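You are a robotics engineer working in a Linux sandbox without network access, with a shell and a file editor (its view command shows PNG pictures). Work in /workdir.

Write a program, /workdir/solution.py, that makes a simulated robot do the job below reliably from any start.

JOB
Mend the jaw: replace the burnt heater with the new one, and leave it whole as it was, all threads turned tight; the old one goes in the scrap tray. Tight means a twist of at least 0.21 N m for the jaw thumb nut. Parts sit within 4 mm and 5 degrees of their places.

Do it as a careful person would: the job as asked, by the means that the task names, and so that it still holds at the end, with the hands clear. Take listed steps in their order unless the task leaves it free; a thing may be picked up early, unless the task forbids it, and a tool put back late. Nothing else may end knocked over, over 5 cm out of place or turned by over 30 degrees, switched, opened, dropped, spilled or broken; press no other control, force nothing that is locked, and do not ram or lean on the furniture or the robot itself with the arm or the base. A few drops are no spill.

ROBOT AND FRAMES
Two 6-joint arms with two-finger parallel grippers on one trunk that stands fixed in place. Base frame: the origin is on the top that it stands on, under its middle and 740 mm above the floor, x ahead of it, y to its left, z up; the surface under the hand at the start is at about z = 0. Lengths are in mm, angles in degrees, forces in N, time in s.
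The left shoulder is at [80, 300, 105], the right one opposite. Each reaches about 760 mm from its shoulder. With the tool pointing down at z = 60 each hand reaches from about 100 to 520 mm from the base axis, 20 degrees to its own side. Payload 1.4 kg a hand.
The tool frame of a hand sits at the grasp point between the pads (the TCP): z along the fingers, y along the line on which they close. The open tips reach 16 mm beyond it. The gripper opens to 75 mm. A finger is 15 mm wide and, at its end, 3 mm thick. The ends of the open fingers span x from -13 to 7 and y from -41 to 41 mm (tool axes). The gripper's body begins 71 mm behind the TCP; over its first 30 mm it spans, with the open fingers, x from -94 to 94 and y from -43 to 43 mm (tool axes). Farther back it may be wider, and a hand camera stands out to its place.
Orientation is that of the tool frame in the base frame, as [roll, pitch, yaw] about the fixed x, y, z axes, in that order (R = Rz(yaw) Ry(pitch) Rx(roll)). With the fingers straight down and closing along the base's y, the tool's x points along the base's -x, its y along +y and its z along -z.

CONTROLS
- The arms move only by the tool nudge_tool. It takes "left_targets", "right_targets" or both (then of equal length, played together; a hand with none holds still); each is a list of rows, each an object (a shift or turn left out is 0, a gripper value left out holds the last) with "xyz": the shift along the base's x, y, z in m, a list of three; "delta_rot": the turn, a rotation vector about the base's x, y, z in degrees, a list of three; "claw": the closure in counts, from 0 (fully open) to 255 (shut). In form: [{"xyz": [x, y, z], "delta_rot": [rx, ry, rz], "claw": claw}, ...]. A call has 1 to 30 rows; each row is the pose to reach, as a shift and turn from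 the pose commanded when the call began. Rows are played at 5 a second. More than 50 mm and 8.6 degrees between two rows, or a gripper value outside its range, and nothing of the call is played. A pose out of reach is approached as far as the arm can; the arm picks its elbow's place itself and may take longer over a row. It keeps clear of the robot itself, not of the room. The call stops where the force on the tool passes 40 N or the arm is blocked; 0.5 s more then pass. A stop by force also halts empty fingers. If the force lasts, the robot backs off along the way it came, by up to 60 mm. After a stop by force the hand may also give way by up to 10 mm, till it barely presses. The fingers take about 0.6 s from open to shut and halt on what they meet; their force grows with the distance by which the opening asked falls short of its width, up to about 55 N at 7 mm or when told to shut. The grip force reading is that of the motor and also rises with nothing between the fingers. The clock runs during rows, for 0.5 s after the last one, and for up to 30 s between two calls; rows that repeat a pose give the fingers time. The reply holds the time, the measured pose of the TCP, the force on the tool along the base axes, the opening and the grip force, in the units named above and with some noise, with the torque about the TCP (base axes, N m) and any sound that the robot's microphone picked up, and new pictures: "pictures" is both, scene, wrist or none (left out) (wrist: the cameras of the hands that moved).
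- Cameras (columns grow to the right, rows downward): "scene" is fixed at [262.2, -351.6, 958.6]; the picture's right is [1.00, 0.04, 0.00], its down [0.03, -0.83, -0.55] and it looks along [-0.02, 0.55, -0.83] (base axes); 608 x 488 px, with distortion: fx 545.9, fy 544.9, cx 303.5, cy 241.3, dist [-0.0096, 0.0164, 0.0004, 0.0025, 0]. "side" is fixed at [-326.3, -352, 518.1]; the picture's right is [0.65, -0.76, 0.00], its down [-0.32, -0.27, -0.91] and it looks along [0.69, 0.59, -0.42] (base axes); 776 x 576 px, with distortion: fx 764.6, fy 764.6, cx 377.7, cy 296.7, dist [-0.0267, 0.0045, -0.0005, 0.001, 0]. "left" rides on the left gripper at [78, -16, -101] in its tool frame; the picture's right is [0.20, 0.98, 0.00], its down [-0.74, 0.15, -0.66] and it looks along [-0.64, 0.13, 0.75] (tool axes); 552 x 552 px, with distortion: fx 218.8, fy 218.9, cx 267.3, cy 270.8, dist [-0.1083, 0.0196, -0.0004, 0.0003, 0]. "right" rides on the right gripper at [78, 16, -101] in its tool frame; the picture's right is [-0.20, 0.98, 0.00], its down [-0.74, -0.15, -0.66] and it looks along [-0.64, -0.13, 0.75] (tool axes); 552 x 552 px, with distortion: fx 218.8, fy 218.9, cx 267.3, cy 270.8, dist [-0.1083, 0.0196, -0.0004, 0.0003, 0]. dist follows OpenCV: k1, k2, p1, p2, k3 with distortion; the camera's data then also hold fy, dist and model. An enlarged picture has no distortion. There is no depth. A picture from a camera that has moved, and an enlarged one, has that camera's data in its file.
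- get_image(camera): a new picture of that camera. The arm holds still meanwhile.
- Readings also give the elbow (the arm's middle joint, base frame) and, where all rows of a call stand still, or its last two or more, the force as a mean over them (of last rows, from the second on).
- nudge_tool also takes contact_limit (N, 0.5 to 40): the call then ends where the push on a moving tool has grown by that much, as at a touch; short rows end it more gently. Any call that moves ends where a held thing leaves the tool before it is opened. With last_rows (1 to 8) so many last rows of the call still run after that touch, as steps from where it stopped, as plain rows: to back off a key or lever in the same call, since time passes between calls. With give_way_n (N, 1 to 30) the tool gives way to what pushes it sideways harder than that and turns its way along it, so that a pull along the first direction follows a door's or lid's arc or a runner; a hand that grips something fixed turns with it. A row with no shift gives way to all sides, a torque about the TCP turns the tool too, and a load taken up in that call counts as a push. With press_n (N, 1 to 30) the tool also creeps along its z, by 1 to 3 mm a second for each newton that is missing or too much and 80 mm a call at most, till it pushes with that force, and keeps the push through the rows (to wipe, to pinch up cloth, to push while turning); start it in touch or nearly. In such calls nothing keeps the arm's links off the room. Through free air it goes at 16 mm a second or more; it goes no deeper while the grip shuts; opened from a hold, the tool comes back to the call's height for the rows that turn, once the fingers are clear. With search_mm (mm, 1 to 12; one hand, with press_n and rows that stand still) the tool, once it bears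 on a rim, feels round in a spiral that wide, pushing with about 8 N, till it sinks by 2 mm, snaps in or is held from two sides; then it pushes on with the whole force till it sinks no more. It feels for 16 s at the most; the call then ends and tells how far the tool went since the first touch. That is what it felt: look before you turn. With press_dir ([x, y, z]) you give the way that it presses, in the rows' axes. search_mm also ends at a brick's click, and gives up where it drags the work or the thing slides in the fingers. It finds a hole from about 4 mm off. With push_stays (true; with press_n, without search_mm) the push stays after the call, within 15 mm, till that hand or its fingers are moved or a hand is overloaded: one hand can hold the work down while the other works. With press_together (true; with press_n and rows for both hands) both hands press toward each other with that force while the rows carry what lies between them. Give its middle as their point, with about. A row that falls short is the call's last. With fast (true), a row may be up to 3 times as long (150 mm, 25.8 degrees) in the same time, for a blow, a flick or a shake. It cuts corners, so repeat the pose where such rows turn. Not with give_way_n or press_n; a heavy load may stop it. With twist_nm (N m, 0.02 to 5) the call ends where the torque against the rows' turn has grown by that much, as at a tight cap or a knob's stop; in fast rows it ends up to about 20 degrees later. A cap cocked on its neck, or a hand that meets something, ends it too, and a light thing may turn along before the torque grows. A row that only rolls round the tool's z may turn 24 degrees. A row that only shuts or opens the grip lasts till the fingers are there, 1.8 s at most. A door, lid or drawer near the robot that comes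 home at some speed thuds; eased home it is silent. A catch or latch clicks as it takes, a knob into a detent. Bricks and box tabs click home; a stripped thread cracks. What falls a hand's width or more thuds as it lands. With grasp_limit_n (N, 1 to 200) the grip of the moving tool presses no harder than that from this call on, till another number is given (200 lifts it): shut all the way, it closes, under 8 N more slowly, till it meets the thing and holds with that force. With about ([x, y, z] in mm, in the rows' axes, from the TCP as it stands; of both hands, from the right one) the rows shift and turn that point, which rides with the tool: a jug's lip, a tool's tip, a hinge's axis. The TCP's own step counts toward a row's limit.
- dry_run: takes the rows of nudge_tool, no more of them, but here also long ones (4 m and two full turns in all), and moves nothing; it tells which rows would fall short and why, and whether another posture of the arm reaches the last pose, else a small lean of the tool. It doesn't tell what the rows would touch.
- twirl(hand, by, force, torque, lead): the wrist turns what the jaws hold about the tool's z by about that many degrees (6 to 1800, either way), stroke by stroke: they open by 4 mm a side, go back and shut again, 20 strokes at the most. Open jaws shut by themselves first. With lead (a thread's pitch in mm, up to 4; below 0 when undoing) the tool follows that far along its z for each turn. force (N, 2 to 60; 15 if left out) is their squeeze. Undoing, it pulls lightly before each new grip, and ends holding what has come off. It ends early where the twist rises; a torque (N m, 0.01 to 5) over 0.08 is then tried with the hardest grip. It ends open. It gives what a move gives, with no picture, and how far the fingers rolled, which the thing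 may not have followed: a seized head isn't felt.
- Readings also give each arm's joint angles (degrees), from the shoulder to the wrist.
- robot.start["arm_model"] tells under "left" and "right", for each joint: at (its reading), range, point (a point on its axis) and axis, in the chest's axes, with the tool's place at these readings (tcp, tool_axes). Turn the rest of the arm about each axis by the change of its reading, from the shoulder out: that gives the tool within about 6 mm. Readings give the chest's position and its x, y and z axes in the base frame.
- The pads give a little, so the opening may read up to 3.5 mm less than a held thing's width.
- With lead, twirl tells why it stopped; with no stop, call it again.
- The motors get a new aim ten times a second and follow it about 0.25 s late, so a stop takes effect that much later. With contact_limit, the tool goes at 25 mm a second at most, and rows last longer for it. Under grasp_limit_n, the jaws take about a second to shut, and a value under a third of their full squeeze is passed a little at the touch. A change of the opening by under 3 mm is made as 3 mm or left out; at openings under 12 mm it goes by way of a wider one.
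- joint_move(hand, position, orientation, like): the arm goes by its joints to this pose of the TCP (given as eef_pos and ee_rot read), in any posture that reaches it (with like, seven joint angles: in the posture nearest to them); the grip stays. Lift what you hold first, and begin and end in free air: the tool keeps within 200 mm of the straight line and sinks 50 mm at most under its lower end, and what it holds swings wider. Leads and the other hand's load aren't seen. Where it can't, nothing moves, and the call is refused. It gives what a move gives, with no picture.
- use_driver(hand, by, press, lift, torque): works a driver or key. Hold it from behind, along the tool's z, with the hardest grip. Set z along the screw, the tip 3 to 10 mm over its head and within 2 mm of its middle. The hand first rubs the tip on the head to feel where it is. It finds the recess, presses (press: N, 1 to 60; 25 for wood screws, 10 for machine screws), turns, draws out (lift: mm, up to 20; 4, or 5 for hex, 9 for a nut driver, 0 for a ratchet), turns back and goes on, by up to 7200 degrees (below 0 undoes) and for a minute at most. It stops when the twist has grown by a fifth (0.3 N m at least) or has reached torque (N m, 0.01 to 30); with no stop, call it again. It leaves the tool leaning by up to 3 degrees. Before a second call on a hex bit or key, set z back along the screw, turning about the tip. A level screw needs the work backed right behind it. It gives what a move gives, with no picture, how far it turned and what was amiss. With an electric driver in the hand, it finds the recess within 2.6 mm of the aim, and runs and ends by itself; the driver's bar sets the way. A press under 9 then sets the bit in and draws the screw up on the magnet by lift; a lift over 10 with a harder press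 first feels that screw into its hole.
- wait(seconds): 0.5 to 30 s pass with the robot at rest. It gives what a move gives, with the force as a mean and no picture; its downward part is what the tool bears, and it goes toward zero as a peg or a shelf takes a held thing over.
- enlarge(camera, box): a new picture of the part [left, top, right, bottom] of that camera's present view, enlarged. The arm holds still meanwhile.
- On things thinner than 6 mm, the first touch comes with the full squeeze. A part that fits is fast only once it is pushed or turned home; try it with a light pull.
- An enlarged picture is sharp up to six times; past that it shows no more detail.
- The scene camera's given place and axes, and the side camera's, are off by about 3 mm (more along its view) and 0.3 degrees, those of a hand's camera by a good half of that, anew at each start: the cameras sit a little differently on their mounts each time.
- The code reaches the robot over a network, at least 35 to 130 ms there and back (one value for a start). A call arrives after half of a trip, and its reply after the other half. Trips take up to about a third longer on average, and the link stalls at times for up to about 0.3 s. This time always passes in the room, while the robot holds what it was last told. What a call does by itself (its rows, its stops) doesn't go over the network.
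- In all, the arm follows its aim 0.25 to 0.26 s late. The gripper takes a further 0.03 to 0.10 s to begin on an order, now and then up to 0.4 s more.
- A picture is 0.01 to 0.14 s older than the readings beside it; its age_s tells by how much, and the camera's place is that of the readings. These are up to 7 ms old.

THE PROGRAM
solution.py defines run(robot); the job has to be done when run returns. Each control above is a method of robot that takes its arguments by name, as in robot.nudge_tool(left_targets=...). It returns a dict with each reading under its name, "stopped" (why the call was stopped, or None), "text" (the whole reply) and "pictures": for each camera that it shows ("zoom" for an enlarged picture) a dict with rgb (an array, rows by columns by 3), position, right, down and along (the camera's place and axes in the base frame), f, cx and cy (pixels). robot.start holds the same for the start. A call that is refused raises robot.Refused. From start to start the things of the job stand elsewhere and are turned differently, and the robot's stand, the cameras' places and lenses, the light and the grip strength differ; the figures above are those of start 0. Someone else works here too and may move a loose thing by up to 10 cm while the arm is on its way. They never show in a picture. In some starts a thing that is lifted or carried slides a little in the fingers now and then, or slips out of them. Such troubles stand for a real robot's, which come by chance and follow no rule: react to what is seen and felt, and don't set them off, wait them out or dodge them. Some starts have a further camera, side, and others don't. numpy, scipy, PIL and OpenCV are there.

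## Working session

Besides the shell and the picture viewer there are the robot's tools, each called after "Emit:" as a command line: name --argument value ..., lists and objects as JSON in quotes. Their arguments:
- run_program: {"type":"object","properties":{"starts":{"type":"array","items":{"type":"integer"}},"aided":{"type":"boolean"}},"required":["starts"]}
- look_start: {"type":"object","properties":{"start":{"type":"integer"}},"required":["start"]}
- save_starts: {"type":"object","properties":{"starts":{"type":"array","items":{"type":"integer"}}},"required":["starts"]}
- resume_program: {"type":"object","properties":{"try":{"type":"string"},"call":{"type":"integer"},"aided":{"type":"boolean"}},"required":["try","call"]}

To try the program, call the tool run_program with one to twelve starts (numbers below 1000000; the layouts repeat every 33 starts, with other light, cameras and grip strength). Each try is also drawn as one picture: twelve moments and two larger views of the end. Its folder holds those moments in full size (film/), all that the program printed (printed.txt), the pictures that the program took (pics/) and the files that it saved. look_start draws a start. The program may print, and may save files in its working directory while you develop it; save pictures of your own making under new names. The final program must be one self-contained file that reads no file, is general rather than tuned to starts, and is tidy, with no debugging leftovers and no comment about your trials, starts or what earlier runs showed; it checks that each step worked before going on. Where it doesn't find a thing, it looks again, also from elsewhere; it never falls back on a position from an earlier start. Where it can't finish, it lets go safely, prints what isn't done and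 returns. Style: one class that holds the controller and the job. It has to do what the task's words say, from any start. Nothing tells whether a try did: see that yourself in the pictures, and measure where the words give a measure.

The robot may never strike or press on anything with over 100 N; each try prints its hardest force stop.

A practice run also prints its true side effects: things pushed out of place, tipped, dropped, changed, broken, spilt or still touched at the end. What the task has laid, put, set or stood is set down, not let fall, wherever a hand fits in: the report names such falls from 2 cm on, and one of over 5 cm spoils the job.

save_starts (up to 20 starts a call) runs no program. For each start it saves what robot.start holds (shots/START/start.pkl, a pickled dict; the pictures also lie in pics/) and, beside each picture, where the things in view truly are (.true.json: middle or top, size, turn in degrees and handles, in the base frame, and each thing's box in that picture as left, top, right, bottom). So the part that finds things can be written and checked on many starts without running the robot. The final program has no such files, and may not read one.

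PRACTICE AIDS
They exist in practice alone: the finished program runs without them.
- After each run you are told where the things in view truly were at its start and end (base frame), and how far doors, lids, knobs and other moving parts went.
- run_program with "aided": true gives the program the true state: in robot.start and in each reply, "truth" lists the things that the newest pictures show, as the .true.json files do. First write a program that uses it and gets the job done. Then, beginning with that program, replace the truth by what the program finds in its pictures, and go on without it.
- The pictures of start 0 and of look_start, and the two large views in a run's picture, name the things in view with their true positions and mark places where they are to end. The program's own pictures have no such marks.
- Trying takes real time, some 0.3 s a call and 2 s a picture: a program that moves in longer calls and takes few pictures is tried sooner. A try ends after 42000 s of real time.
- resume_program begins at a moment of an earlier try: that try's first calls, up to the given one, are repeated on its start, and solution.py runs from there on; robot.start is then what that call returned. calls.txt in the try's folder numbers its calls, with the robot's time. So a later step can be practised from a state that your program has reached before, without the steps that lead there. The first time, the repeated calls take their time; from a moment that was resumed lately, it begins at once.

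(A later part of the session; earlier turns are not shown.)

Emit:
run_program --starts '[53,54,55,56,57,58,59,60,61,62,63,64]' --aided false

```text
start 53: the program ran to its end; ended at 869 s after 698 calls; force stops 0; side effects: none; picture: runs/036_start53/film.png
truly, at the start (base frame, mm): new heater middle [520.0, -323.0, 26.0], turned 45.0 degrees; clamp bar middle [357.0, -138.0, 65.0], turned -45.0 degrees; jaw thumb nut middle [311.0, -120.0, 79.0], turned -45.0 degrees; jaw thumb nut middle [403.0, -156.0, 79.0], turned -45.0 degrees; burnt heater middle [375.0, -156.0, 50.0], turned 56.0 degrees; scrap tray top [159.0, 46.0, 4.0], turned -43.0 degrees; leaflet middle [589.0, -25.0, 133.0], turned -44.0 degrees; scrap tray middle [159.0, 46.0, 18.0], turned -43.0 degrees
truly, at the end (base frame, mm): new heater middle [375.0, -156.0, 50.0], turned 45.0 degrees; clamp bar middle [357.0, -138.0, 65.0], turned -45.0 degrees; jaw thumb nut middle [311.0, -120.0, 79.0], turned 78.0 degrees; jaw thumb nut middle [403.0, -156.0, 79.0], turned 82.0 degrees; burnt heater middle [161.0, 54.0, 12.0], turned -135.0 degrees; scrap tray top [159.0, 46.0, 4.0], turned -43.0 degrees; scrap tray middle [159.0, 46.0, 18.0], turned -43.0 degrees; leaflet middle [589.0, -25.0, 133.0], turned -44.0 degrees
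first nut: twist 0.05 N m
first nut: twist 0.06 N m
first nut: twist 0.47 N m
second nut: twist 0.07 N m
second nut: twist 0.47 N m
The jaw is mended.

start 54: the program ran to its end; ended at 924 s after 686 calls; force stops 0; side effects: none; picture: runs/036_start54/film.png
truly, at the start (base frame, mm): new heater middle [520.0, -323.0, 26.0], turned 45.0 degrees; clamp bar middle [357.0, -138.0, 65.0], turned -45.0 degrees; jaw thumb nut middle [311.0, -120.0, 79.0], turned -45.0 degrees; jaw thumb nut middle [403.0, -156.0, 79.0], turned -45.0 degrees; burnt heater middle [375.0, -156.0, 50.0], turned 56.0 degrees; scrap tray top [159.0, 46.0, 4.0], turned -43.0 degrees; leaflet middle [570.0, -44.0, 133.0], turned -55.0 degrees; scrap tray middle [159.0, 46.0, 18.0], turned -43.0 degrees
truly, at the end (base frame, mm): new heater middle [375.0, -155.0, 50.0], turned 45.0 degrees; clamp bar middle [357.0, -138.0, 65.0], turned -45.0 degrees; jaw thumb nut middle [311.0, -120.0, 79.0], turned 78.0 degrees; jaw thumb nut middle [403.0, -156.0, 79.0], turned 89.0 degrees; burnt heater middle [157.0, 45.0, 12.0], turned 43.0 degrees; scrap tray top [159.0, 46.0, 4.0], turned -43.0 degrees; leaflet middle [570.0, -44.0, 133.0], turned -55.0 degrees; scrap tray middle [159.0, 46.0, 18.0], turned -43.0 degrees
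first nut: twist 0.03 N m
first nut: twist 0.42 N m
second nut: twist 0.42 N m
The jaw is mended.

start 55: the program ran to its end; ended at 888 s after 698 calls; force stops 0; side effects: none; picture: runs/036_start55/film.png
truly, at the start (base frame, mm): new heater middle [172.0, 45.0, 26.0], turned -45.0 degrees; clamp bar middle [357.0, 209.0, 65.0], turned -135.0 degrees; jaw thumb nut middle [375.0, 255.0, 79.0], turned -135.0 degrees; jaw thumb nut middle [339.0, 163.0, 79.0], turned -135.0 degrees; burnt heater middle [339.0, 190.0, 50.0], turned -34.0 degrees; scrap tray top [541.0, 407.0, 4.0], turned -133.0 degrees; scrap tray middle [541.0, 407.0, 18.0], turned -133.0 degrees; leaflet middle [570.0, 82.0, 133.0], turned -124.0 degrees
truly, at the end (base frame, mm): new heater middle [339.0, 191.0, 50.0], turned -45.0 degrees; clamp bar middle [357.0, 209.0, 65.0], turned -135.0 degrees; jaw thumb nut middle [375.0, 255.0, 79.0], turned -14.0 degrees; jaw thumb nut middle [339.0, 163.0, 79.0], turned -4.0 degrees; burnt heater middle [542.0, 408.0, 12.0], turned -48.0 degrees; scrap tray top [541.0, 407.0, 4.0], turned -133.0 degrees; leaflet middle [570.0, 82.0, 133.0], turned -124.0 degrees; scrap tray middle [541.0, 407.0, 18.0], turned -133.0 degrees
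first nut: twist 0.06 N m
first nut: twist 0.01 N m
first nut: twist 0.05 N m
first nut: twist 0.01 N m
first nut: twist 0.03 N m
first nut: twist 0.45 N m
second nut: twist 0.05 N m
second nut: twist 0.04 N m
second nut: twist 0.02 N m
second nut: twist 0.49 N m
The jaw is mended.

start 56: the program ran to its end; ended at 892 s after 712 calls; force stops 0; side effects: none; picture: runs/036_start56/film.png
truly, at the start (base frame, mm): new heater middle [520.0, -323.0, 26.0], turned 45.0 degrees; clamp bar middle [357.0, -138.0, 65.0], turned -45.0 degrees; jaw thumb nut middle [311.0, -120.0, 79.0], turned -45.0 degrees; jaw thumb nut middle [403.0, -156.0, 79.0], turned -45.0 degrees; burnt heater middle [375.0, -156.0, 50.0], turned 56.0 degrees; scrap tray top [159.0, 46.0, 4.0], turned -43.0 degrees; leaflet middle [496.0, 6.0, 133.0], turned -48.0 degrees; scrap tray middle [159.0, 46.0, 18.0], turned -43.0 degrees
truly, at the end (base frame, mm): new heater middle [375.0, -156.0, 50.0], turned 45.0 degrees; clamp bar middle [358.0, -138.0, 65.0], turned -45.0 degrees; jaw thumb nut middle [311.0, -120.0, 79.0], turned 82.0 degrees; jaw thumb nut middle [403.0, -156.0, 79.0], turned -90.0 degrees; burnt heater middle [156.0, 46.0, 12.0], turned 36.0 degrees; scrap tray top [159.0, 46.0, 4.0], turned -43.0 degrees; leaflet middle [496.0, 6.0, 133.0], turned -48.0 degrees; scrap tray middle [159.0, 46.0, 18.0], turned -43.0 degrees
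first nut: twist 0.06 N m
first nut: twist 0.03 N m
first nut: twist 0.04 N m
first nut: twist 0.40 N m
second nut: twist 0.05 N m
second nut: twist 0.01 N m
second nut: twist 0.39 N m
The jaw is mended.

start 57: the program ran to its end; ended at 941 s after 759 calls; force stops 0; side effects: none; picture: runs/036_start57/film.png
truly, at the start (base frame, mm): new heater middle [520.0, -323.0, 26.0], turned 45.0 degrees; clamp bar middle [357.0, -138.0, 65.0], turned -45.0 degrees; jaw thumb nut middle [311.0, -120.0, 79.0], turned -45.0 degrees; jaw thumb nut middle [403.0, -156.0, 79.0], turned -45.0 degrees; burnt heater middle [375.0, -156.0, 50.0], turned 56.0 degrees; scrap tray top [159.0, 46.0, 4.0], turned -43.0 degrees; leaflet middle [562.0, -1.0, 133.0], turned -33.0 degrees; scrap tray middle [159.0, 46.0, 18.0], turned -43.0 degrees
truly, at the end (base frame, mm): new heater middle [375.0, -156.0, 50.0], turned 45.0 degrees; clamp bar middle [357.0, -138.0, 65.0], turned -45.0 degrees; jaw thumb nut middle [311.0, -120.0, 79.0], turned 76.0 degrees; jaw thumb nut middle [403.0, -156.0, 79.0], turned 88.0 degrees; burnt heater middle [158.0, 45.0, 12.0], turned 43.0 degrees; scrap tray top [159.0, 46.0, 4.0], turned -43.0 degrees; leaflet middle [562.0, -1.0, 133.0], turned -33.0 degrees; scrap tray middle [159.0, 46.0, 18.0], turned -43.0 degrees
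first nut: twist 0.04 N m
first nut: twist 0.01 N m
first nut: twist 0.05 N m
first nut: twist 0.45 N m
the second nut is not on its stud
second nut: twist 0.04 N m
second nut: twist 0.07 N m
the second nut is not on its stud
second nut: twist 0.47 N m
The jaw is mended.

start 58: the program ran to its end; ended at 879 s after 696 calls; force stops 0; side effects: none; picture: runs/036_start58/film.png
truly, at the start (base frame, mm): new heater middle [556.0, -359.0, 26.0], turned 45.0 degrees; clamp bar middle [392.0, -173.0, 65.0], turned -45.0 degrees; jaw thumb nut middle [346.0, -156.0, 79.0], turned -45.0 degrees; jaw thumb nut middle [438.0, -191.0, 79.0], turned -45.0 degrees; burnt heater middle [411.0, -192.0, 50.0], turned 56.0 degrees; scrap tray top [194.0, 11.0, 4.0], turned -43.0 degrees; leaflet middle [473.0, 66.0, 133.0], turned -55.0 degrees; scrap tray middle [194.0, 11.0, 18.0], turned -43.0 degrees
truly, at the end (base frame, mm): new heater middle [411.0, -191.0, 50.0], turned 45.0 degrees; clamp bar middle [393.0, -173.0, 65.0], turned -45.0 degrees; jaw thumb nut middle [346.0, -156.0, 79.0], turned 82.0 degrees; jaw thumb nut middle [438.0, -191.0, 79.0], turned -63.0 degrees; burnt heater middle [196.0, 14.0, 12.0], turned -135.0 degrees; scrap tray top [194.0, 11.0, 4.0], turned -43.0 degrees; leaflet middle [473.0, 66.0, 133.0], turned -55.0 degrees; scrap tray middle [194.0, 11.0, 18.0], turned -43.0 degrees
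the bar slipped from the fingers
first nut: twist 0.04 N m
first nut: twist 0.43 N m
second nut: twist 0.05 N m
second nut: twist 0.43 N m
The jaw is mended.

start 59: the program ran to its end; ended at 885 s after 678 calls; force stops 0; side effects: none; picture: runs/036_start59/film.png
truly, at the start (base frame, mm): new heater middle [556.0, -359.0, 26.0], turned 45.0 degrees; clamp bar middle [392.0, -173.0, 65.0], turned -45.0 degrees; jaw thumb nut middle [346.0, -156.0, 79.0], turned -45.0 degrees; jaw thumb nut middle [438.0, -191.0, 79.0], turned -45.0 degrees; burnt heater middle [411.0, -192.0, 50.0], turned 56.0 degrees; scrap tray top [194.0, 11.0, 4.0], turned -43.0 degrees; leaflet middle [505.0, 32.0, 133.0], turned -59.0 degrees; scrap tray middle [194.0, 11.0, 18.0], turned -43.0 degrees
truly, at the end (base frame, mm): new heater middle [410.0, -191.0, 50.0], turned 45.0 degrees; clamp bar middle [392.0, -173.0, 65.0], turned -45.0 degrees; jaw thumb nut middle [346.0, -156.0, 79.0], turned 74.0 degrees; jaw thumb nut middle [438.0, -191.0, 79.0], turned 89.0 degrees; burnt heater middle [197.0, 14.0, 12.0], turned -130.0 degrees; scrap tray top [194.0, 11.0, 4.0], turned -43.0 degrees; leaflet middle [505.0, 32.0, 133.0], turned -59.0 degrees; scrap tray middle [194.0, 11.0, 18.0], turned -43.0 degrees
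first nut: twist 0.05 N m
first nut: twist 0.41 N m
second nut: twist 0.04 N m
second nut: twist 0.50 N m
The jaw is mended.

start 60: the program ran to its end; ended at 873 s after 695 calls; force stops 0; side effects: none; picture: runs/036_start60/film.png
truly, at the start (base frame, mm): new heater middle [520.0, -323.0, 26.0], turned 45.0 degrees; clamp bar middle [357.0, -138.0, 65.0], turned -45.0 degrees; jaw thumb nut middle [311.0, -120.0, 79.0], turned -45.0 degrees; jaw thumb nut middle [403.0, -156.0, 79.0], turned -45.0 degrees; burnt heater middle [375.0, -156.0, 50.0], turned 56.0 degrees; scrap tray top [159.0, 46.0, 4.0], turned -43.0 degrees; leaflet middle [538.0, -13.0, 133.0], turned -30.0 degrees; scrap tray middle [159.0, 46.0, 18.0], turned -43.0 degrees
truly, at the end (base frame, mm): new heater middle [375.0, -156.0, 50.0], turned 45.0 degrees; clamp bar middle [358.0, -138.0, 65.0], turned -45.0 degrees; jaw thumb nut middle [311.0, -120.0, 79.0], turned 80.0 degrees; jaw thumb nut middle [403.0, -156.0, 79.0], turned 91.0 degrees; burnt heater middle [162.0, 48.0, 12.0], turned -130.0 degrees; scrap tray top [159.0, 46.0, 4.0], turned -43.0 degrees; leaflet middle [538.0, -13.0, 133.0], turned -30.0 degrees; scrap tray middle [159.0, 46.0, 18.0], turned -43.0 degrees
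the bar is not where it was
first nut: twist 0.03 N m
first nut: twist 0.41 N m
second nut: twist 0.03 N m
second nut: twist 0.44 N m
The jaw is mended.

start 61: the program ran to its end; ended at 897 s after 708 calls; force stops 0; side effects: none; picture: runs/036_start61/film.png
truly, at the start (base frame, mm): new heater middle [520.0, -323.0, 26.0], turned 45.0 degrees; clamp bar middle [357.0, -138.0, 65.0], turned -45.0 degrees; jaw thumb nut middle [311.0, -120.0, 79.0], turned -45.0 degrees; jaw thumb nut middle [403.0, -156.0, 79.0], turned -45.0 degrees; burnt heater middle [375.0, -156.0, 50.0], turned 56.0 degrees; scrap tray top [159.0, 46.0, 4.0], turned -43.0 degrees; leaflet middle [569.0, -33.0, 133.0], turned -39.0 degrees; scrap tray middle [159.0, 46.0, 18.0], turned -43.0 degrees
truly, at the end (base frame, mm): new heater middle [375.0, -156.0, 50.0], turned 45.0 degrees; clamp bar middle [357.0, -138.0, 65.0], turned -45.0 degrees; jaw thumb nut middle [311.0, -120.0, 79.0], turned 77.0 degrees; jaw thumb nut middle [403.0, -156.0, 79.0], turned 86.0 degrees; burnt heater middle [158.0, 45.0, 12.0], turned 43.0 degrees; scrap tray top [159.0, 46.0, 4.0], turned -43.0 degrees; leaflet middle [569.0, -33.0, 133.0], turned -39.0 degrees; scrap tray middle [159.0, 46.0, 18.0], turned -43.0 degrees
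first nut: twist 0.01 N m
first nut: twist 0.04 N m
first nut: twist 0.06 N m
first nut: twist 0.46 N m
second nut: twist 0.01 N m
second nut: twist 0.52 N m
The jaw is mended.

start 62: the program ran to its end; ended at 843 s after 661 calls; force stops 0; side effects: none; picture: runs/036_start62/film.png
truly, at the start (base frame, mm): new heater middle [520.0, -323.0, 26.0], turned 45.0 degrees; clamp bar middle [357.0, -138.0, 65.0], turned -45.0 degrees; jaw thumb nut middle [311.0, -120.0, 79.0], turned -45.0 degrees; jaw thumb nut middle [403.0, -156.0, 79.0], turned -45.0 degrees; burnt heater middle [375.0, -156.0, 50.0], turned 56.0 degrees; scrap tray top [159.0, 46.0, 4.0], turned -43.0 degrees; scrap tray middle [159.0, 46.0, 18.0], turned -43.0 degrees; leaflet middle [549.0, 61.0, 133.0], turned -59.0 degrees
truly, at the end (base frame, mm): new heater middle [375.0, -155.0, 50.0], turned 45.0 degrees; clamp bar middle [358.0, -138.0, 65.0], turned -45.0 degrees; jaw thumb nut middle [311.0, -120.0, 79.0], turned 81.0 degrees; jaw thumb nut middle [403.0, -156.0, 79.0], turned 90.0 degrees; burnt heater middle [158.0, 44.0, 12.0], turned 43.0 degrees; scrap tray top [159.0, 46.0, 4.0], turned -43.0 degrees; scrap tray middle [159.0, 46.0, 18.0], turned -43.0 degrees; leaflet middle [549.0, 61.0, 133.0], turned -59.0 degrees
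first nut: twist 0.06 N m
first nut: twist 0.02 N m
first nut: twist 0.52 N m
second nut: twist 0.03 N m
second nut: twist 0.06 N m
second nut: twist 0.45 N m
The jaw is mended.

start 63: the program ran to its end; ended at 1007 s after 785 calls; force stops 0; side effects: none; picture: runs/036_start63/film.png
truly, at the start (base frame, mm): new heater middle [172.0, 45.0, 26.0], turned -45.0 degrees; clamp bar middle [357.0, 209.0, 65.0], turned -135.0 degrees; jaw thumb nut middle [375.0, 255.0, 79.0], turned -135.0 degrees; jaw thumb nut middle [339.0, 163.0, 79.0], turned -135.0 degrees; burnt heater middle [339.0, 190.0, 50.0], turned -34.0 degrees; scrap tray top [541.0, 407.0, 4.0], turned -133.0 degrees; scrap tray middle [541.0, 407.0, 18.0], turned -133.0 degrees; leaflet middle [548.0, 10.0, 133.0], turned -134.0 degrees
truly, at the end (base frame, mm): new heater middle [339.0, 191.0, 50.0], turned -45.0 degrees; clamp bar middle [357.0, 209.0, 65.0], turned -135.0 degrees; jaw thumb nut middle [375.0, 255.0, 79.0], turned -11.0 degrees; jaw thumb nut middle [339.0, 163.0, 79.0], turned -7.0 degrees; burnt heater middle [535.0, 410.0, 12.0], turned -45.0 degrees; scrap tray top [541.0, 407.0, 4.0], turned -133.0 degrees; leaflet middle [548.0, 10.0, 133.0], turned -134.0 degrees; scrap tray middle [541.0, 407.0, 18.0], turned -133.0 degrees
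the bar slipped from the fingers
the bar does not sit on the jaw
first nut: twist 0.04 N m
first nut: twist 0.44 N m
second nut: twist 0.05 N m
second nut: twist 0.49 N m
The jaw is mended.

start 64: the program ran to its end; ended at 903 s after 685 calls; force stops 0; side effects: none; picture: runs/036_start64/film.png
truly, at the start (base frame, mm): new heater middle [556.0, -429.0, 26.0], turned 45.0 degrees; clamp bar middle [392.0, -244.0, 65.0], turned -45.0 degrees; jaw thumb nut middle [346.0, -226.0, 79.0], turned -45.0 degrees; jaw thumb nut middle [438.0, -262.0, 79.0], turned -45.0 degrees; burnt heater middle [411.0, -262.0, 50.0], turned 56.0 degrees; scrap tray top [194.0, -60.0, 4.0], turned -43.0 degrees; leaflet middle [529.0, -85.0, 133.0], turned -55.0 degrees; scrap tray middle [194.0, -60.0, 18.0], turned -43.0 degrees
truly, at the end (base frame, mm): new heater middle [410.0, -262.0, 50.0], turned 45.0 degrees; clamp bar middle [393.0, -244.0, 65.0], turned -45.0 degrees; jaw thumb nut middle [346.0, -226.0, 79.0], turned 87.0 degrees; jaw thumb nut middle [438.0, -262.0, 79.0], turned 88.0 degrees; burnt heater middle [195.0, -58.0, 12.0], turned -137.0 degrees; scrap tray top [194.0, -60.0, 4.0], turned -43.0 degrees; leaflet middle [529.0, -85.0, 133.0], turned -55.0 degrees; scrap tray middle [194.0, -60.0, 18.0], turned -43.0 degrees
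first nut: twist -0.01 N m
first nut: twist 0.42 N m
second nut: twist 0.05 N m
second nut: twist 0.42 N m
The jaw is mended.
```

View /workdir/runs/036_start63/film.png

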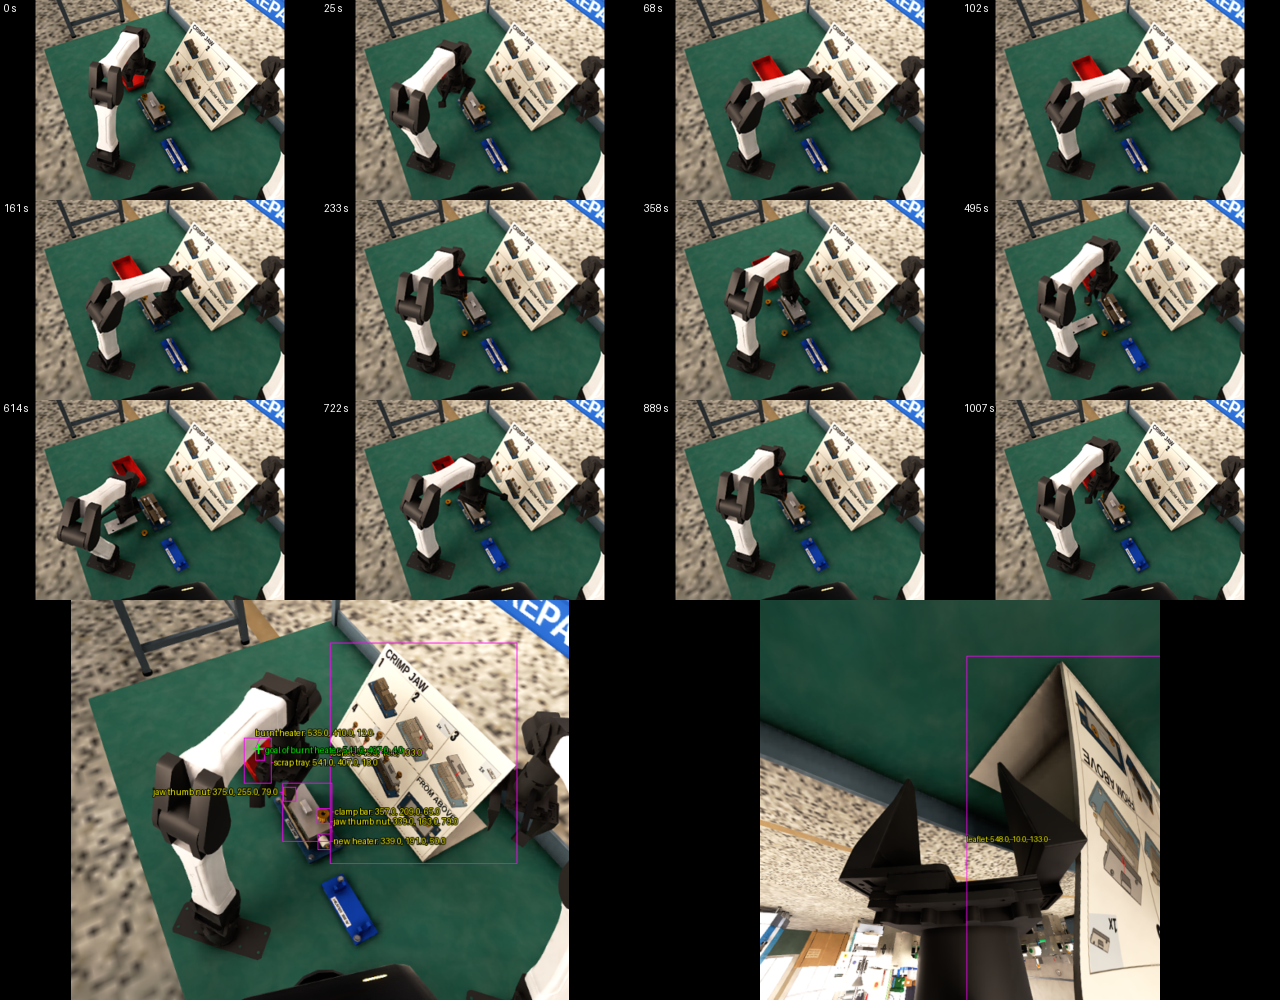

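```bash
cd /workdir; ls runs/036_start57 runs/036_start57/film; ls runs/036_start57/pics | wc -l; ls runs/036_start57/pics | tail -4; tail -5 runs/036_start57/calls.txt; cat dev/pics.py
```

```text
runs/036_start57:
calls.txt
film
film.png
pics
printed.txt
solution.py

runs/036_start57/film:
00_0s.png
01_27s.png
02_66s.png
03_101s.png
04_144s.png
05_210s.png
06_324s.png
07_451s.png
08_559s.png
09_655s.png
10_808s.png
11_941s.png
430
812_zoom.json
812_zoom.png
814_zoom.json
814_zoom.png
755 938.1 s enlarge
756 939.4 s wait
757 939.4 s enlarge
758 940.6 s wait
759 940.6 s enlarge
"""pics.py RUN n,n,... [cols w]: montage of the program's pictures with the numbers nearest to these"""
from lib import *
import os
d=glob.glob(f'/workdir/runs/{sys.argv[1]}*/pics')[0]
fs={int(f.split('_')[0]):f for f in os.listdir(d) if f.endswith('.png')}
ims=[];labs=[]
for n in map(int,sys.argv[2].split(',')):
    k=min(fs,key=lambda k:abs(k-n)); ims.append(cv2.imread(f'{d}/{fs[k]}')); labs.append(fs[k])
mont(ims,int(sys.argv[3]) if len(sys.argv)>3 else 3,int(sys.argv[4]) if len(sys.argv)>4 else 450,'/workdir/view/m1.png',labs)
```

```bash
cd /workdir && grep -n "get_image" runs/036_start57/calls.txt | tail -5; awk '$1>=640' runs/036_start57/calls.txt | awk '{printf "%s:%s ", $1, substr($4,1,3)} END{print ""}'; ls runs/036_start57/pics | grep png | tail -42 | tr '\n' ' '
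```

```text
44:44 39.5 s get_image
49:49 43.5 s get_image
54:54 46.5 s get_image
689:689 851.1 s get_image
728:728 904.1 s get_image
640:enl 641:nud 642:nud 643:nud 644:nud 645:wai 646:enl 647:wai 648:enl 649:nud 650:nud 651:nud 652:nud 653:nud 654:wai 655:enl 656:wai 657:enl 658:nud 659:nud 660:nud 661:nud 662:wai 663:enl 664:wai 665:enl 666:nud 667:nud 668:nud 669:nud 670:nud 671:wai 672:enl 673:wai 674:enl 675:nud 676:nud 677:nud 678:nud 679:wai 680:enl 681:wai 682:enl 683:nud 684:nud 685:nud 686:wai 687:enl 688:wai 689:get 690:wai 691:enl 692:nud 693:nud 694:wai 695:enl 696:nud 697:nud 698:wai 699:enl 700:wai 701:enl 702:nud 703:nud 704:nud 705:nud 706:nud 707:nud 708:wai 709:enl 710:wai 711:enl 712:nud 713:nud 714:nud 715:nud 716:nud 717:nud 718:wai 719:enl 720:wai 721:enl 722:nud 723:nud 724:nud 725:wai 726:enl 727:wai 728:get 729:wai 730:enl 731:nud 732:nud 733:wai 734:enl 735:nud 736:nud 737:wai 738:enl 739:wai 740:enl 741:nud 742:nud 743:nud 744:nud 745:nud 746:nud 747:nud 748:nud 749:nud 750:nud 751:nud 752:wai 753:enl 754:wai 755:enl 756:wai 757:enl 758:wai 759:enl 
650_zoom.png 652_zoom.png 655_zoom.png 657_zoom.png 662_zoom.png 664_zoom.png 671_zoom.png 673_zoom.png 680_zoom.png 682_zoom.png 690_zoom.png 692_zoom.png 698_zoom.png 700_zoom.png 707_zoom.png 710_zoom.png 716_zoom.png 718_zoom.png 725_zoom.png 727_zoom.png 733_zoom.png 735_zoom.png 740_zoom.png 743_right.png 745_zoom.png 749_zoom.png 753_zoom.png 755_zoom.png 763_zoom.png 765_zoom.png 773_zoom.png 775_zoom.png 781_zoom.png 783_right.png 785_zoom.png 789_zoom.png 793_zoom.png 795_zoom.png 808_zoom.png 810_zoom.png 812_zoom.png 814_zoom.png 
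```

```bash
cd /workdir/dev && python3 pics.py 036_start57 727,733,735,740,745,755,775,781 4 380
```

```text
(no output)
```

View /workdir/view/m1.png

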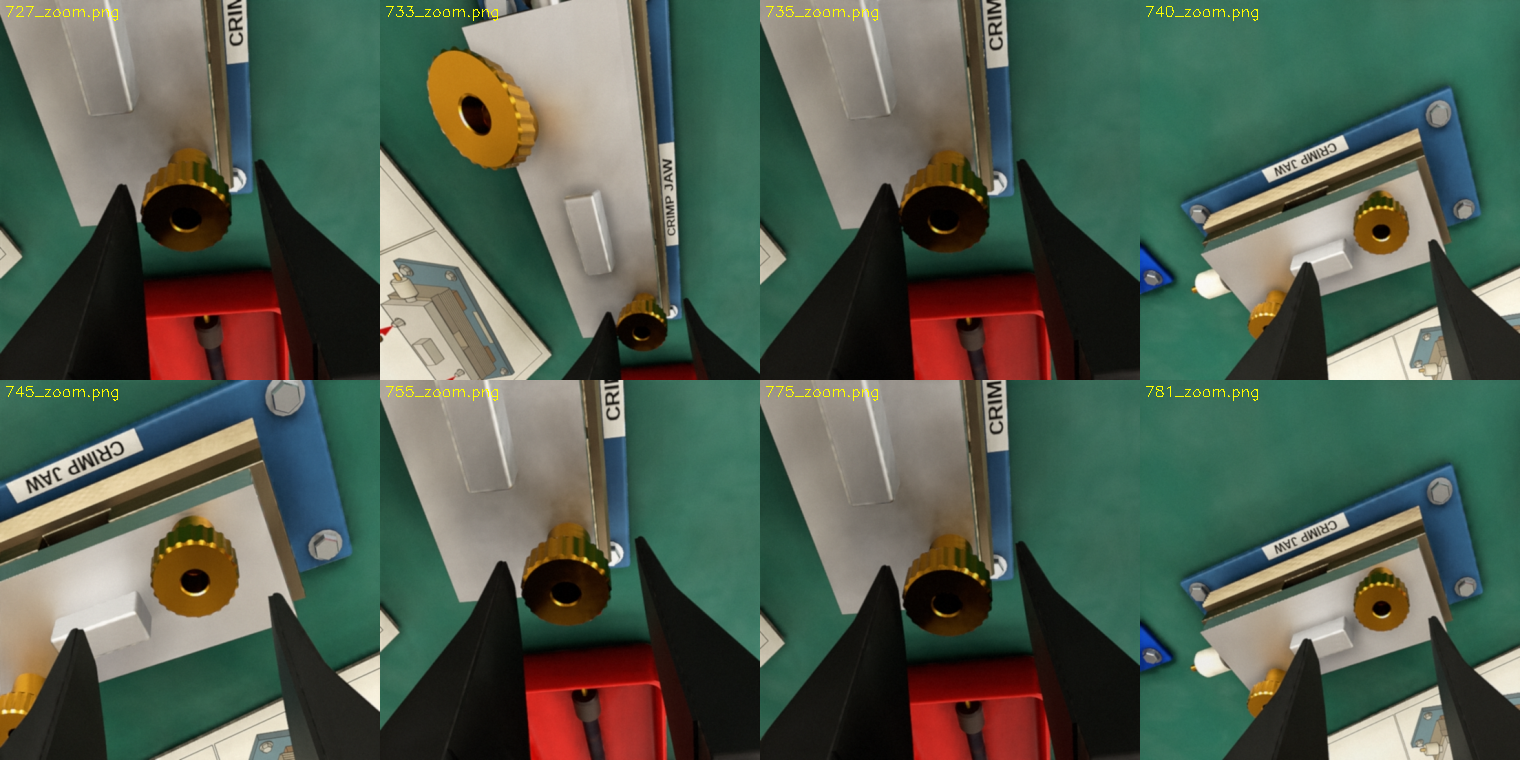

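```bash
cd /workdir && cp solution.py old/solution_036.py && cp -r src old/src_036 && cat dev/s_all.py && ./mk all
```

```text
def script(job, checkpoint):
    k = [0]
    def wrap(name):
        inner = getattr(job, name)
        def call(*a):
            if DEV.depth: return inner(*a)
            n = k[0]; k[0] += 1
            if FIRST <= n <= LAST:
                log('==', n, name, *[getattr(x, '__name__', x) for x in a]); DEV.depth = 1
                try: out = inner(*a)
                finally: DEV.depth = 0
                checkpoint(n + 1); return out
        setattr(job, name, call)
    DEV.depth = 0
    for name in ('survey', 'persist', 'withdraw'): wrap(name)
    job.mend()
    print('all done')
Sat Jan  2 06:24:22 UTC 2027
```

Emit:
run_program --starts '[57,65,66,67,68,69,70,71,72,73,74,75]' --aided false

```text
start 57: the program ran to its end; ended at 866 s after 692 calls; force stops 0; side effects: none; picture: runs/037_start57/film.png
truly, at the start (base frame, mm): new heater middle [520.0, -323.0, 26.0], turned 45.0 degrees; clamp bar middle [357.0, -138.0, 65.0], turned -45.0 degrees; jaw thumb nut middle [311.0, -120.0, 79.0], turned -45.0 degrees; jaw thumb nut middle [403.0, -156.0, 79.0], turned -45.0 degrees; burnt heater middle [375.0, -156.0, 50.0], turned 56.0 degrees; scrap tray top [159.0, 46.0, 4.0], turned -43.0 degrees; leaflet middle [562.0, -1.0, 133.0], turned -33.0 degrees; scrap tray middle [159.0, 46.0, 18.0], turned -43.0 degrees
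truly, at the end (base frame, mm): new heater middle [375.0, -156.0, 50.0], turned 45.0 degrees; clamp bar middle [357.0, -138.0, 65.0], turned -45.0 degrees; jaw thumb nut middle [311.0, -120.0, 79.0], turned 74.0 degrees; jaw thumb nut middle [403.0, -156.0, 79.0], turned 84.0 degrees; burnt heater middle [155.0, 44.0, 12.0], turned 44.0 degrees; scrap tray top [159.0, 46.0, 4.0], turned -43.0 degrees; leaflet middle [562.0, -1.0, 133.0], turned -33.0 degrees; scrap tray middle [159.0, 46.0, 18.0], turned -43.0 degrees
leaflet foot 108.0
first nut: twist 0.03 N m
first nut: twist 0.04 N m
first nut: twist 0.46 N m
second nut: twist 0.04 N m
second nut: twist 0.44 N m
The jaw is mended.
all done
calls 692 pics 192 clock 865.7 real 1109

start 65: the program ran to its end; ended at 877 s after 703 calls; force stops 0; side effects: none; picture: runs/037_start65/film.png
truly, at the start (base frame, mm): new heater middle [172.0, 45.0, 26.0], turned -45.0 degrees; clamp bar middle [357.0, 209.0, 65.0], turned -135.0 degrees; jaw thumb nut middle [375.0, 255.0, 79.0], turned -135.0 degrees; jaw thumb nut middle [339.0, 163.0, 79.0], turned -135.0 degrees; burnt heater middle [339.0, 190.0, 50.0], turned -34.0 degrees; scrap tray top [541.0, 407.0, 4.0], turned -133.0 degrees; scrap tray middle [541.0, 407.0, 18.0], turned -133.0 degrees; leaflet middle [538.0, 42.0, 133.0], turned -118.0 degrees
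truly, at the end (base frame, mm): new heater middle [339.0, 191.0, 50.0], turned -45.0 degrees; clamp bar middle [357.0, 208.0, 65.0], turned -135.0 degrees; jaw thumb nut middle [375.0, 255.0, 79.0], turned -6.0 degrees; jaw thumb nut middle [339.0, 163.0, 79.0], turned 1.0 degrees; burnt heater middle [540.0, 410.0, 12.0], turned -47.0 degrees; scrap tray top [541.0, 407.0, 4.0], turned -133.0 degrees; leaflet middle [538.0, 42.0, 133.0], turned -118.0 degrees; scrap tray middle [541.0, 407.0, 18.0], turned -133.0 degrees
leaflet foot 115.99999999999994
the bar is not where it was
first nut: twist 0.04 N m
first nut: twist 0.40 N m
second nut: twist 0.43 N m
The jaw is mended.
all done
calls 703 pics 194 clock 876.6 real 1095

start 66: the program ran to its end; ended at 912 s after 725 calls; force stops 0; side effects: none; picture: runs/037_start66/film.png
truly, at the start (base frame, mm): new heater middle [172.0, 45.0, 26.0], turned -45.0 degrees; clamp bar middle [357.0, 209.0, 65.0], turned -135.0 degrees; jaw thumb nut middle [375.0, 255.0, 79.0], turned -135.0 degrees; jaw thumb nut middle [339.0, 163.0, 79.0], turned -135.0 degrees; burnt heater middle [339.0, 190.0, 50.0], turned -34.0 degrees; scrap tray top [541.0, 407.0, 4.0], turned -133.0 degrees; scrap tray middle [541.0, 407.0, 18.0], turned -133.0 degrees; leaflet middle [502.0, -30.0, 133.0], turned -119.0 degrees
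truly, at the end (base frame, mm): new heater middle [339.0, 191.0, 50.0], turned -45.0 degrees; clamp bar middle [358.0, 209.0, 65.0], turned -135.0 degrees; jaw thumb nut middle [375.0, 255.0, 79.0], turned -14.0 degrees; jaw thumb nut middle [339.0, 163.0, 79.0], turned -105.0 degrees; burnt heater middle [543.0, 407.0, 12.0], turned 142.0 degrees; scrap tray top [541.0, 407.0, 4.0], turned -133.0 degrees; scrap tray middle [541.0, 407.0, 18.0], turned -133.0 degrees; leaflet middle [502.0, -30.0, 133.0], turned -119.0 degrees
leaflet foot 127.99999999999997
the bar is not where it was
first nut: twist 0.46 N m
second nut: twist 0.03 N m
second nut: twist 0.51 N m
The jaw is mended.
all done
calls 725 pics 207 clock 911.7 real 1151

start 67: the program ran to its end; ended at 896 s after 699 calls; force stops 0; side effects: none; picture: runs/037_start67/film.png
truly, at the start (base frame, mm): new heater middle [520.0, -323.0, 26.0], turned 45.0 degrees; clamp bar middle [357.0, -138.0, 65.0], turned -45.0 degrees; jaw thumb nut middle [311.0, -120.0, 79.0], turned -45.0 degrees; jaw thumb nut middle [403.0, -156.0, 79.0], turned -45.0 degrees; burnt heater middle [375.0, -156.0, 50.0], turned 56.0 degrees; scrap tray top [159.0, 46.0, 4.0], turned -43.0 degrees; leaflet middle [494.0, 4.0, 133.0], turned -46.0 degrees; scrap tray middle [159.0, 46.0, 18.0], turned -43.0 degrees
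truly, at the end (base frame, mm): new heater middle [375.0, -155.0, 50.0], turned 45.0 degrees; clamp bar middle [358.0, -138.0, 65.0], turned -45.0 degrees; jaw thumb nut middle [311.0, -120.0, 79.0], turned 66.0 degrees; jaw thumb nut middle [403.0, -156.0, 79.0], turned 80.0 degrees; burnt heater middle [159.0, 42.0, 12.0], turned 43.0 degrees; scrap tray top [159.0, 46.0, 4.0], turned -43.0 degrees; leaflet middle [494.0, 4.0, 133.0], turned -46.0 degrees; scrap tray middle [159.0, 46.0, 18.0], turned -43.0 degrees
leaflet foot 96.00000000000003
first nut: twist 0.02 N m
first nut: twist 0.48 N m
second nut: twist 0.49 N m
The jaw is mended.
all done
calls 699 pics 188 clock 895.6 real 1102

start 68: the program ran to its end; ended at 938 s after 778 calls; force stops 0; side effects: none; picture: runs/037_start68/film.png
truly, at the start (base frame, mm): new heater middle [520.0, -323.0, 26.0], turned 45.0 degrees; clamp bar middle [357.0, -138.0, 65.0], turned -45.0 degrees; jaw thumb nut middle [311.0, -120.0, 79.0], turned -45.0 degrees; jaw thumb nut middle [403.0, -156.0, 79.0], turned -45.0 degrees; burnt heater middle [375.0, -156.0, 50.0], turned 56.0 degrees; scrap tray top [159.0, 46.0, 4.0], turned -43.0 degrees; leaflet middle [534.0, -19.0, 133.0], turned -54.0 degrees; scrap tray middle [159.0, 46.0, 18.0], turned -43.0 degrees
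truly, at the end (base frame, mm): new heater middle [375.0, -156.0, 50.0], turned 45.0 degrees; clamp bar middle [358.0, -138.0, 65.0], turned -45.0 degrees; jaw thumb nut middle [311.0, -120.0, 79.0], turned 82.0 degrees; jaw thumb nut middle [403.0, -156.0, 79.0], turned 86.0 degrees; burnt heater middle [159.0, 41.0, 12.0], turned 44.0 degrees; scrap tray top [159.0, 46.0, 4.0], turned -43.0 degrees; leaflet middle [534.0, -19.0, 133.0], turned -54.0 degrees; scrap tray middle [159.0, 46.0, 18.0], turned -43.0 degrees
leaflet foot 103.99999999999997
first nut: twist 0.03 N m
first nut: twist 0.02 N m
first nut: twist 0.49 N m
second nut: twist 0.45 N m
The jaw is mended.
all done
calls 778 pics 242 clock 937.7 real 1216

start 69: the program ran to its end; ended at 956 s after 728 calls; force stops 0; side effects: none; picture: runs/037_start69/film.png
truly, at the start (base frame, mm): new heater middle [520.0, -323.0, 26.0], turned 45.0 degrees; clamp bar middle [357.0, -138.0, 65.0], turned -45.0 degrees; jaw thumb nut middle [311.0, -120.0, 79.0], turned -45.0 degrees; jaw thumb nut middle [403.0, -156.0, 79.0], turned -45.0 degrees; burnt heater middle [375.0, -156.0, 50.0], turned 56.0 degrees; scrap tray top [159.0, 46.0, 4.0], turned -43.0 degrees; leaflet middle [564.0, -47.0, 133.0], turned -44.0 degrees; scrap tray middle [159.0, 46.0, 18.0], turned -43.0 degrees
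truly, at the end (base frame, mm): new heater middle [375.0, -156.0, 50.0], turned 45.0 degrees; clamp bar middle [357.0, -138.0, 65.0], turned -45.0 degrees; jaw thumb nut middle [311.0, -120.0, 79.0], turned 76.0 degrees; jaw thumb nut middle [403.0, -156.0, 79.0], turned 86.0 degrees; burnt heater middle [162.0, 46.0, 12.0], turned -123.0 degrees; scrap tray top [159.0, 46.0, 4.0], turned -43.0 degrees; leaflet middle [564.0, -47.0, 133.0], turned -44.0 degrees; scrap tray middle [159.0, 46.0, 18.0], turned -43.0 degrees
leaflet foot 108.00000000000006
first nut: twist 0.03 N m
first nut: twist 0.03 N m
first nut: twist 0.47 N m
second nut: twist 0.04 N m
second nut: twist 0.51 N m
The jaw is mended.
all done
calls 728 pics 210 clock 955.4 real 1177

start 70: the program ran to its end; ended at 1230 s after 949 calls; force stops 0; side effects: none; picture: runs/037_start70/film.png
truly, at the start (base frame, mm): new heater middle [485.0, -288.0, 26.0], turned 45.0 degrees; clamp bar middle [322.0, -103.0, 65.0], turned -45.0 degrees; jaw thumb nut middle [276.0, -85.0, 79.0], turned -45.0 degrees; jaw thumb nut middle [368.0, -120.0, 79.0], turned -45.0 degrees; burnt heater middle [340.0, -121.0, 50.0], turned 56.0 degrees; scrap tray top [124.0, 81.0, 4.0], turned -43.0 degrees; leaflet middle [532.0, -7.0, 133.0], turned -41.0 degrees; scrap tray middle [124.0, 81.0, 18.0], turned -43.0 degrees
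truly, at the end (base frame, mm): new heater middle [339.0, -120.0, 50.0], turned 45.0 degrees; clamp bar middle [322.0, -103.0, 65.0], turned -45.0 degrees; jaw thumb nut middle [276.0, -85.0, 79.0], turned 77.0 degrees; jaw thumb nut middle [368.0, -120.0, 79.0], turned -22.0 degrees; burnt heater middle [132.0, 80.0, 12.0], turned -120.0 degrees; scrap tray top [124.0, 81.0, 4.0], turned -43.0 degrees; leaflet middle [532.0, -7.0, 133.0], turned -41.0 degrees; scrap tray middle [124.0, 81.0, 18.0], turned -43.0 degrees
leaflet foot 100.00000000000003
the first nut is not where it was
the first nut slipped from the fingers
the first nut is not where it was put
first nut: twist 0.02 N m
first nut: twist 0.41 N m
second nut: twist 0.36 N m
The jaw is mended.
all done
calls 949 pics 297 clock 1229.6 real 1544

start 71: the program ran to its end; ended at 928 s after 690 calls; force stops 0; side effects: none; picture: runs/037_start71/film.png
truly, at the start (base frame, mm): new heater middle [556.0, -429.0, 26.0], turned 45.0 degrees; clamp bar middle [392.0, -244.0, 65.0], turned -45.0 degrees; jaw thumb nut middle [346.0, -226.0, 79.0], turned -45.0 degrees; jaw thumb nut middle [438.0, -262.0, 79.0], turned -45.0 degrees; burnt heater middle [411.0, -262.0, 50.0], turned 56.0 degrees; scrap tray top [194.0, -60.0, 4.0], turned -43.0 degrees; leaflet middle [446.0, -15.0, 133.0], turned -39.0 degrees; scrap tray middle [194.0, -60.0, 18.0], turned -43.0 degrees
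truly, at the end (base frame, mm): new heater middle [410.0, -262.0, 50.0], turned 45.0 degrees; clamp bar middle [393.0, -244.0, 65.0], turned -45.0 degrees; jaw thumb nut middle [346.0, -226.0, 79.0], turned 89.0 degrees; jaw thumb nut middle [438.0, -262.0, 79.0], turned 87.0 degrees; burnt heater middle [189.0, -65.0, 12.0], turned 50.0 degrees; scrap tray top [194.0, -60.0, 4.0], turned -43.0 degrees; leaflet middle [446.0, -15.0, 133.0], turned -39.0 degrees; scrap tray middle [194.0, -60.0, 18.0], turned -43.0 degrees
leaflet foot 108.00000000000001
first nut: twist 0.47 N m
second nut: twist 0.03 N m
second nut: twist 0.42 N m
The jaw is mended.
all done
calls 690 pics 183 clock 927.8 real 1136

start 72: the program ran to its end; ended at 999 s after 730 calls; force stops 0; side effects: none; picture: runs/037_start72/film.png
truly, at the start (base frame, mm): new heater middle [101.0, -25.0, 26.0], turned -45.0 degrees; clamp bar middle [286.0, 138.0, 65.0], turned -135.0 degrees; jaw thumb nut middle [304.0, 184.0, 79.0], turned -135.0 degrees; jaw thumb nut middle [269.0, 92.0, 79.0], turned -135.0 degrees; burnt heater middle [268.0, 120.0, 50.0], turned -34.0 degrees; scrap tray top [470.0, 336.0, 4.0], turned -133.0 degrees; scrap tray middle [470.0, 336.0, 18.0], turned -133.0 degrees; leaflet middle [461.0, -65.0, 133.0], turned -135.0 degrees
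truly, at the end (base frame, mm): new heater middle [269.0, 120.0, 50.0], turned -45.0 degrees; clamp bar middle [287.0, 138.0, 65.0], turned -135.0 degrees; jaw thumb nut middle [304.0, 184.0, 79.0], turned -3.0 degrees; jaw thumb nut middle [269.0, 92.0, 79.0], turned 1.0 degrees; burnt heater middle [468.0, 342.0, 12.0], turned -45.0 degrees; scrap tray top [470.0, 336.0, 4.0], turned -133.0 degrees; leaflet middle [461.0, -65.0, 133.0], turned -135.0 degrees; scrap tray middle [470.0, 336.0, 18.0], turned -133.0 degrees
leaflet foot 168.00000000000006
the burnt heater is not where it was put
first nut: twist 0.04 N m
first nut: twist 0.03 N m
first nut: twist 0.06 N m
first nut: twist 0.49 N m
second nut: twist 0.04 N m
second nut: twist 0.04 N m
second nut: twist 0.47 N m
The jaw is mended.
all done
calls 730 pics 191 clock 998.7 real 1230

start 73: the program ran to its end; ended at 1022 s after 758 calls; force stops 0; side effects: none; picture: runs/037_start73/film.png
truly, at the start (base frame, mm): new heater middle [520.0, -323.0, 26.0], turned 45.0 degrees; clamp bar middle [357.0, -138.0, 65.0], turned -45.0 degrees; jaw thumb nut middle [311.0, -120.0, 79.0], turned -45.0 degrees; jaw thumb nut middle [403.0, -156.0, 79.0], turned -45.0 degrees; burnt heater middle [375.0, -156.0, 50.0], turned 56.0 degrees; scrap tray top [159.0, 46.0, 4.0], turned -43.0 degrees; leaflet middle [497.0, 16.0, 133.0], turned -34.0 degrees; scrap tray middle [159.0, 46.0, 18.0], turned -43.0 degrees
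truly, at the end (base frame, mm): new heater middle [375.0, -156.0, 50.0], turned 45.0 degrees; clamp bar middle [357.0, -138.0, 65.0], turned -45.0 degrees; jaw thumb nut middle [311.0, -120.0, 79.0], turned -46.0 degrees; jaw thumb nut middle [403.0, -156.0, 79.0], turned 85.0 degrees; burnt heater middle [158.0, 44.0, 12.0], turned 42.0 degrees; scrap tray top [159.0, 46.0, 4.0], turned -43.0 degrees; leaflet middle [497.0, 16.0, 133.0], turned -34.0 degrees; scrap tray middle [159.0, 46.0, 18.0], turned -43.0 degrees
leaflet foot 96.00000000000006
first nut: twist 0.04 N m
first nut: twist 0.04 N m
first nut: twist 0.49 N m
the second nut is not where it was
the second nut is not where it was put
second nut: twist 0.03 N m
second nut: twist 0.50 N m
The jaw is mended.
all done
calls 758 pics 195 clock 1022.0 real 1243

start 74: the program ran to its end; ended at 1011 s after 760 calls; force stops 0; side effects: none; picture: runs/037_start74/film.png
truly, at the start (base frame, mm): new heater middle [172.0, 45.0, 26.0], turned -45.0 degrees; clamp bar middle [357.0, 209.0, 65.0], turned -135.0 degrees; jaw thumb nut middle [375.0, 255.0, 79.0], turned -135.0 degrees; jaw thumb nut middle [339.0, 163.0, 79.0], turned -135.0 degrees; burnt heater middle [339.0, 190.0, 50.0], turned -34.0 degrees; scrap tray top [541.0, 407.0, 4.0], turned -133.0 degrees; scrap tray middle [541.0, 407.0, 18.0], turned -133.0 degrees; leaflet middle [560.0, 34.0, 133.0], turned -130.0 degrees
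truly, at the end (base frame, mm): new heater middle [339.0, 191.0, 50.0], turned -45.0 degrees; clamp bar middle [357.0, 208.0, 65.0], turned -135.0 degrees; jaw thumb nut middle [375.0, 255.0, 79.0], turned -17.0 degrees; jaw thumb nut middle [339.0, 163.0, 79.0], turned 20.0 degrees; burnt heater middle [540.0, 411.0, 12.0], turned -46.0 degrees; scrap tray top [541.0, 407.0, 4.0], turned -133.0 degrees; leaflet middle [560.0, 34.0, 133.0], turned -130.0 degrees; scrap tray middle [541.0, 407.0, 18.0], turned -133.0 degrees
leaflet foot 156.0
the first nut slipped from the fingers
the first nut is not where it was put
first nut: twist 0.02 N m
first nut: twist 0.05 N m
first nut: twist 0.43 N m
second nut: twist 0.45 N m
The jaw is mended.
all done
calls 760 pics 204 clock 1011.3 real 1239

start 75: the program ran to its end; ended at 1045 s after 862 calls; force stops 0; side effects: none; picture: runs/037_start75/film.png
truly, at the start (base frame, mm): new heater middle [556.0, -359.0, 26.0], turned 45.0 degrees; clamp bar middle [392.0, -173.0, 65.0], turned -45.0 degrees; jaw thumb nut middle [346.0, -156.0, 79.0], turned -45.0 degrees; jaw thumb nut middle [438.0, -191.0, 79.0], turned -45.0 degrees; burnt heater middle [411.0, -192.0, 50.0], turned 56.0 degrees; scrap tray top [194.0, 11.0, 4.0], turned -43.0 degrees; leaflet middle [580.0, -120.0, 133.0], turned -44.0 degrees; scrap tray middle [194.0, 11.0, 18.0], turned -43.0 degrees
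truly, at the end (base frame, mm): new heater middle [411.0, -191.0, 50.0], turned 45.0 degrees; clamp bar middle [392.0, -173.0, 65.0], turned -45.0 degrees; jaw thumb nut middle [346.0, -156.0, 79.0], turned 82.0 degrees; jaw thumb nut middle [438.0, -191.0, 79.0], turned 80.0 degrees; burnt heater middle [196.0, 11.0, 12.0], turned -129.0 degrees; scrap tray top [194.0, 11.0, 4.0], turned -43.0 degrees; leaflet middle [580.0, -120.0, 133.0], turned -44.0 degrees; scrap tray middle [194.0, 11.0, 18.0], turned -43.0 degrees
leaflet foot 79.99999999999997
the new heater does not lie in its groove
the new heater does not lie in its groove
first nut: twist 0.04 N m
first nut: twist 0.08 N m
first nut: twist 0.49 N m
second nut: twist 0.06 N m
second nut: twist 0.49 N m
The jaw is mended.
all done
calls 862 pics 246 clock 1044.7 real 1304
```

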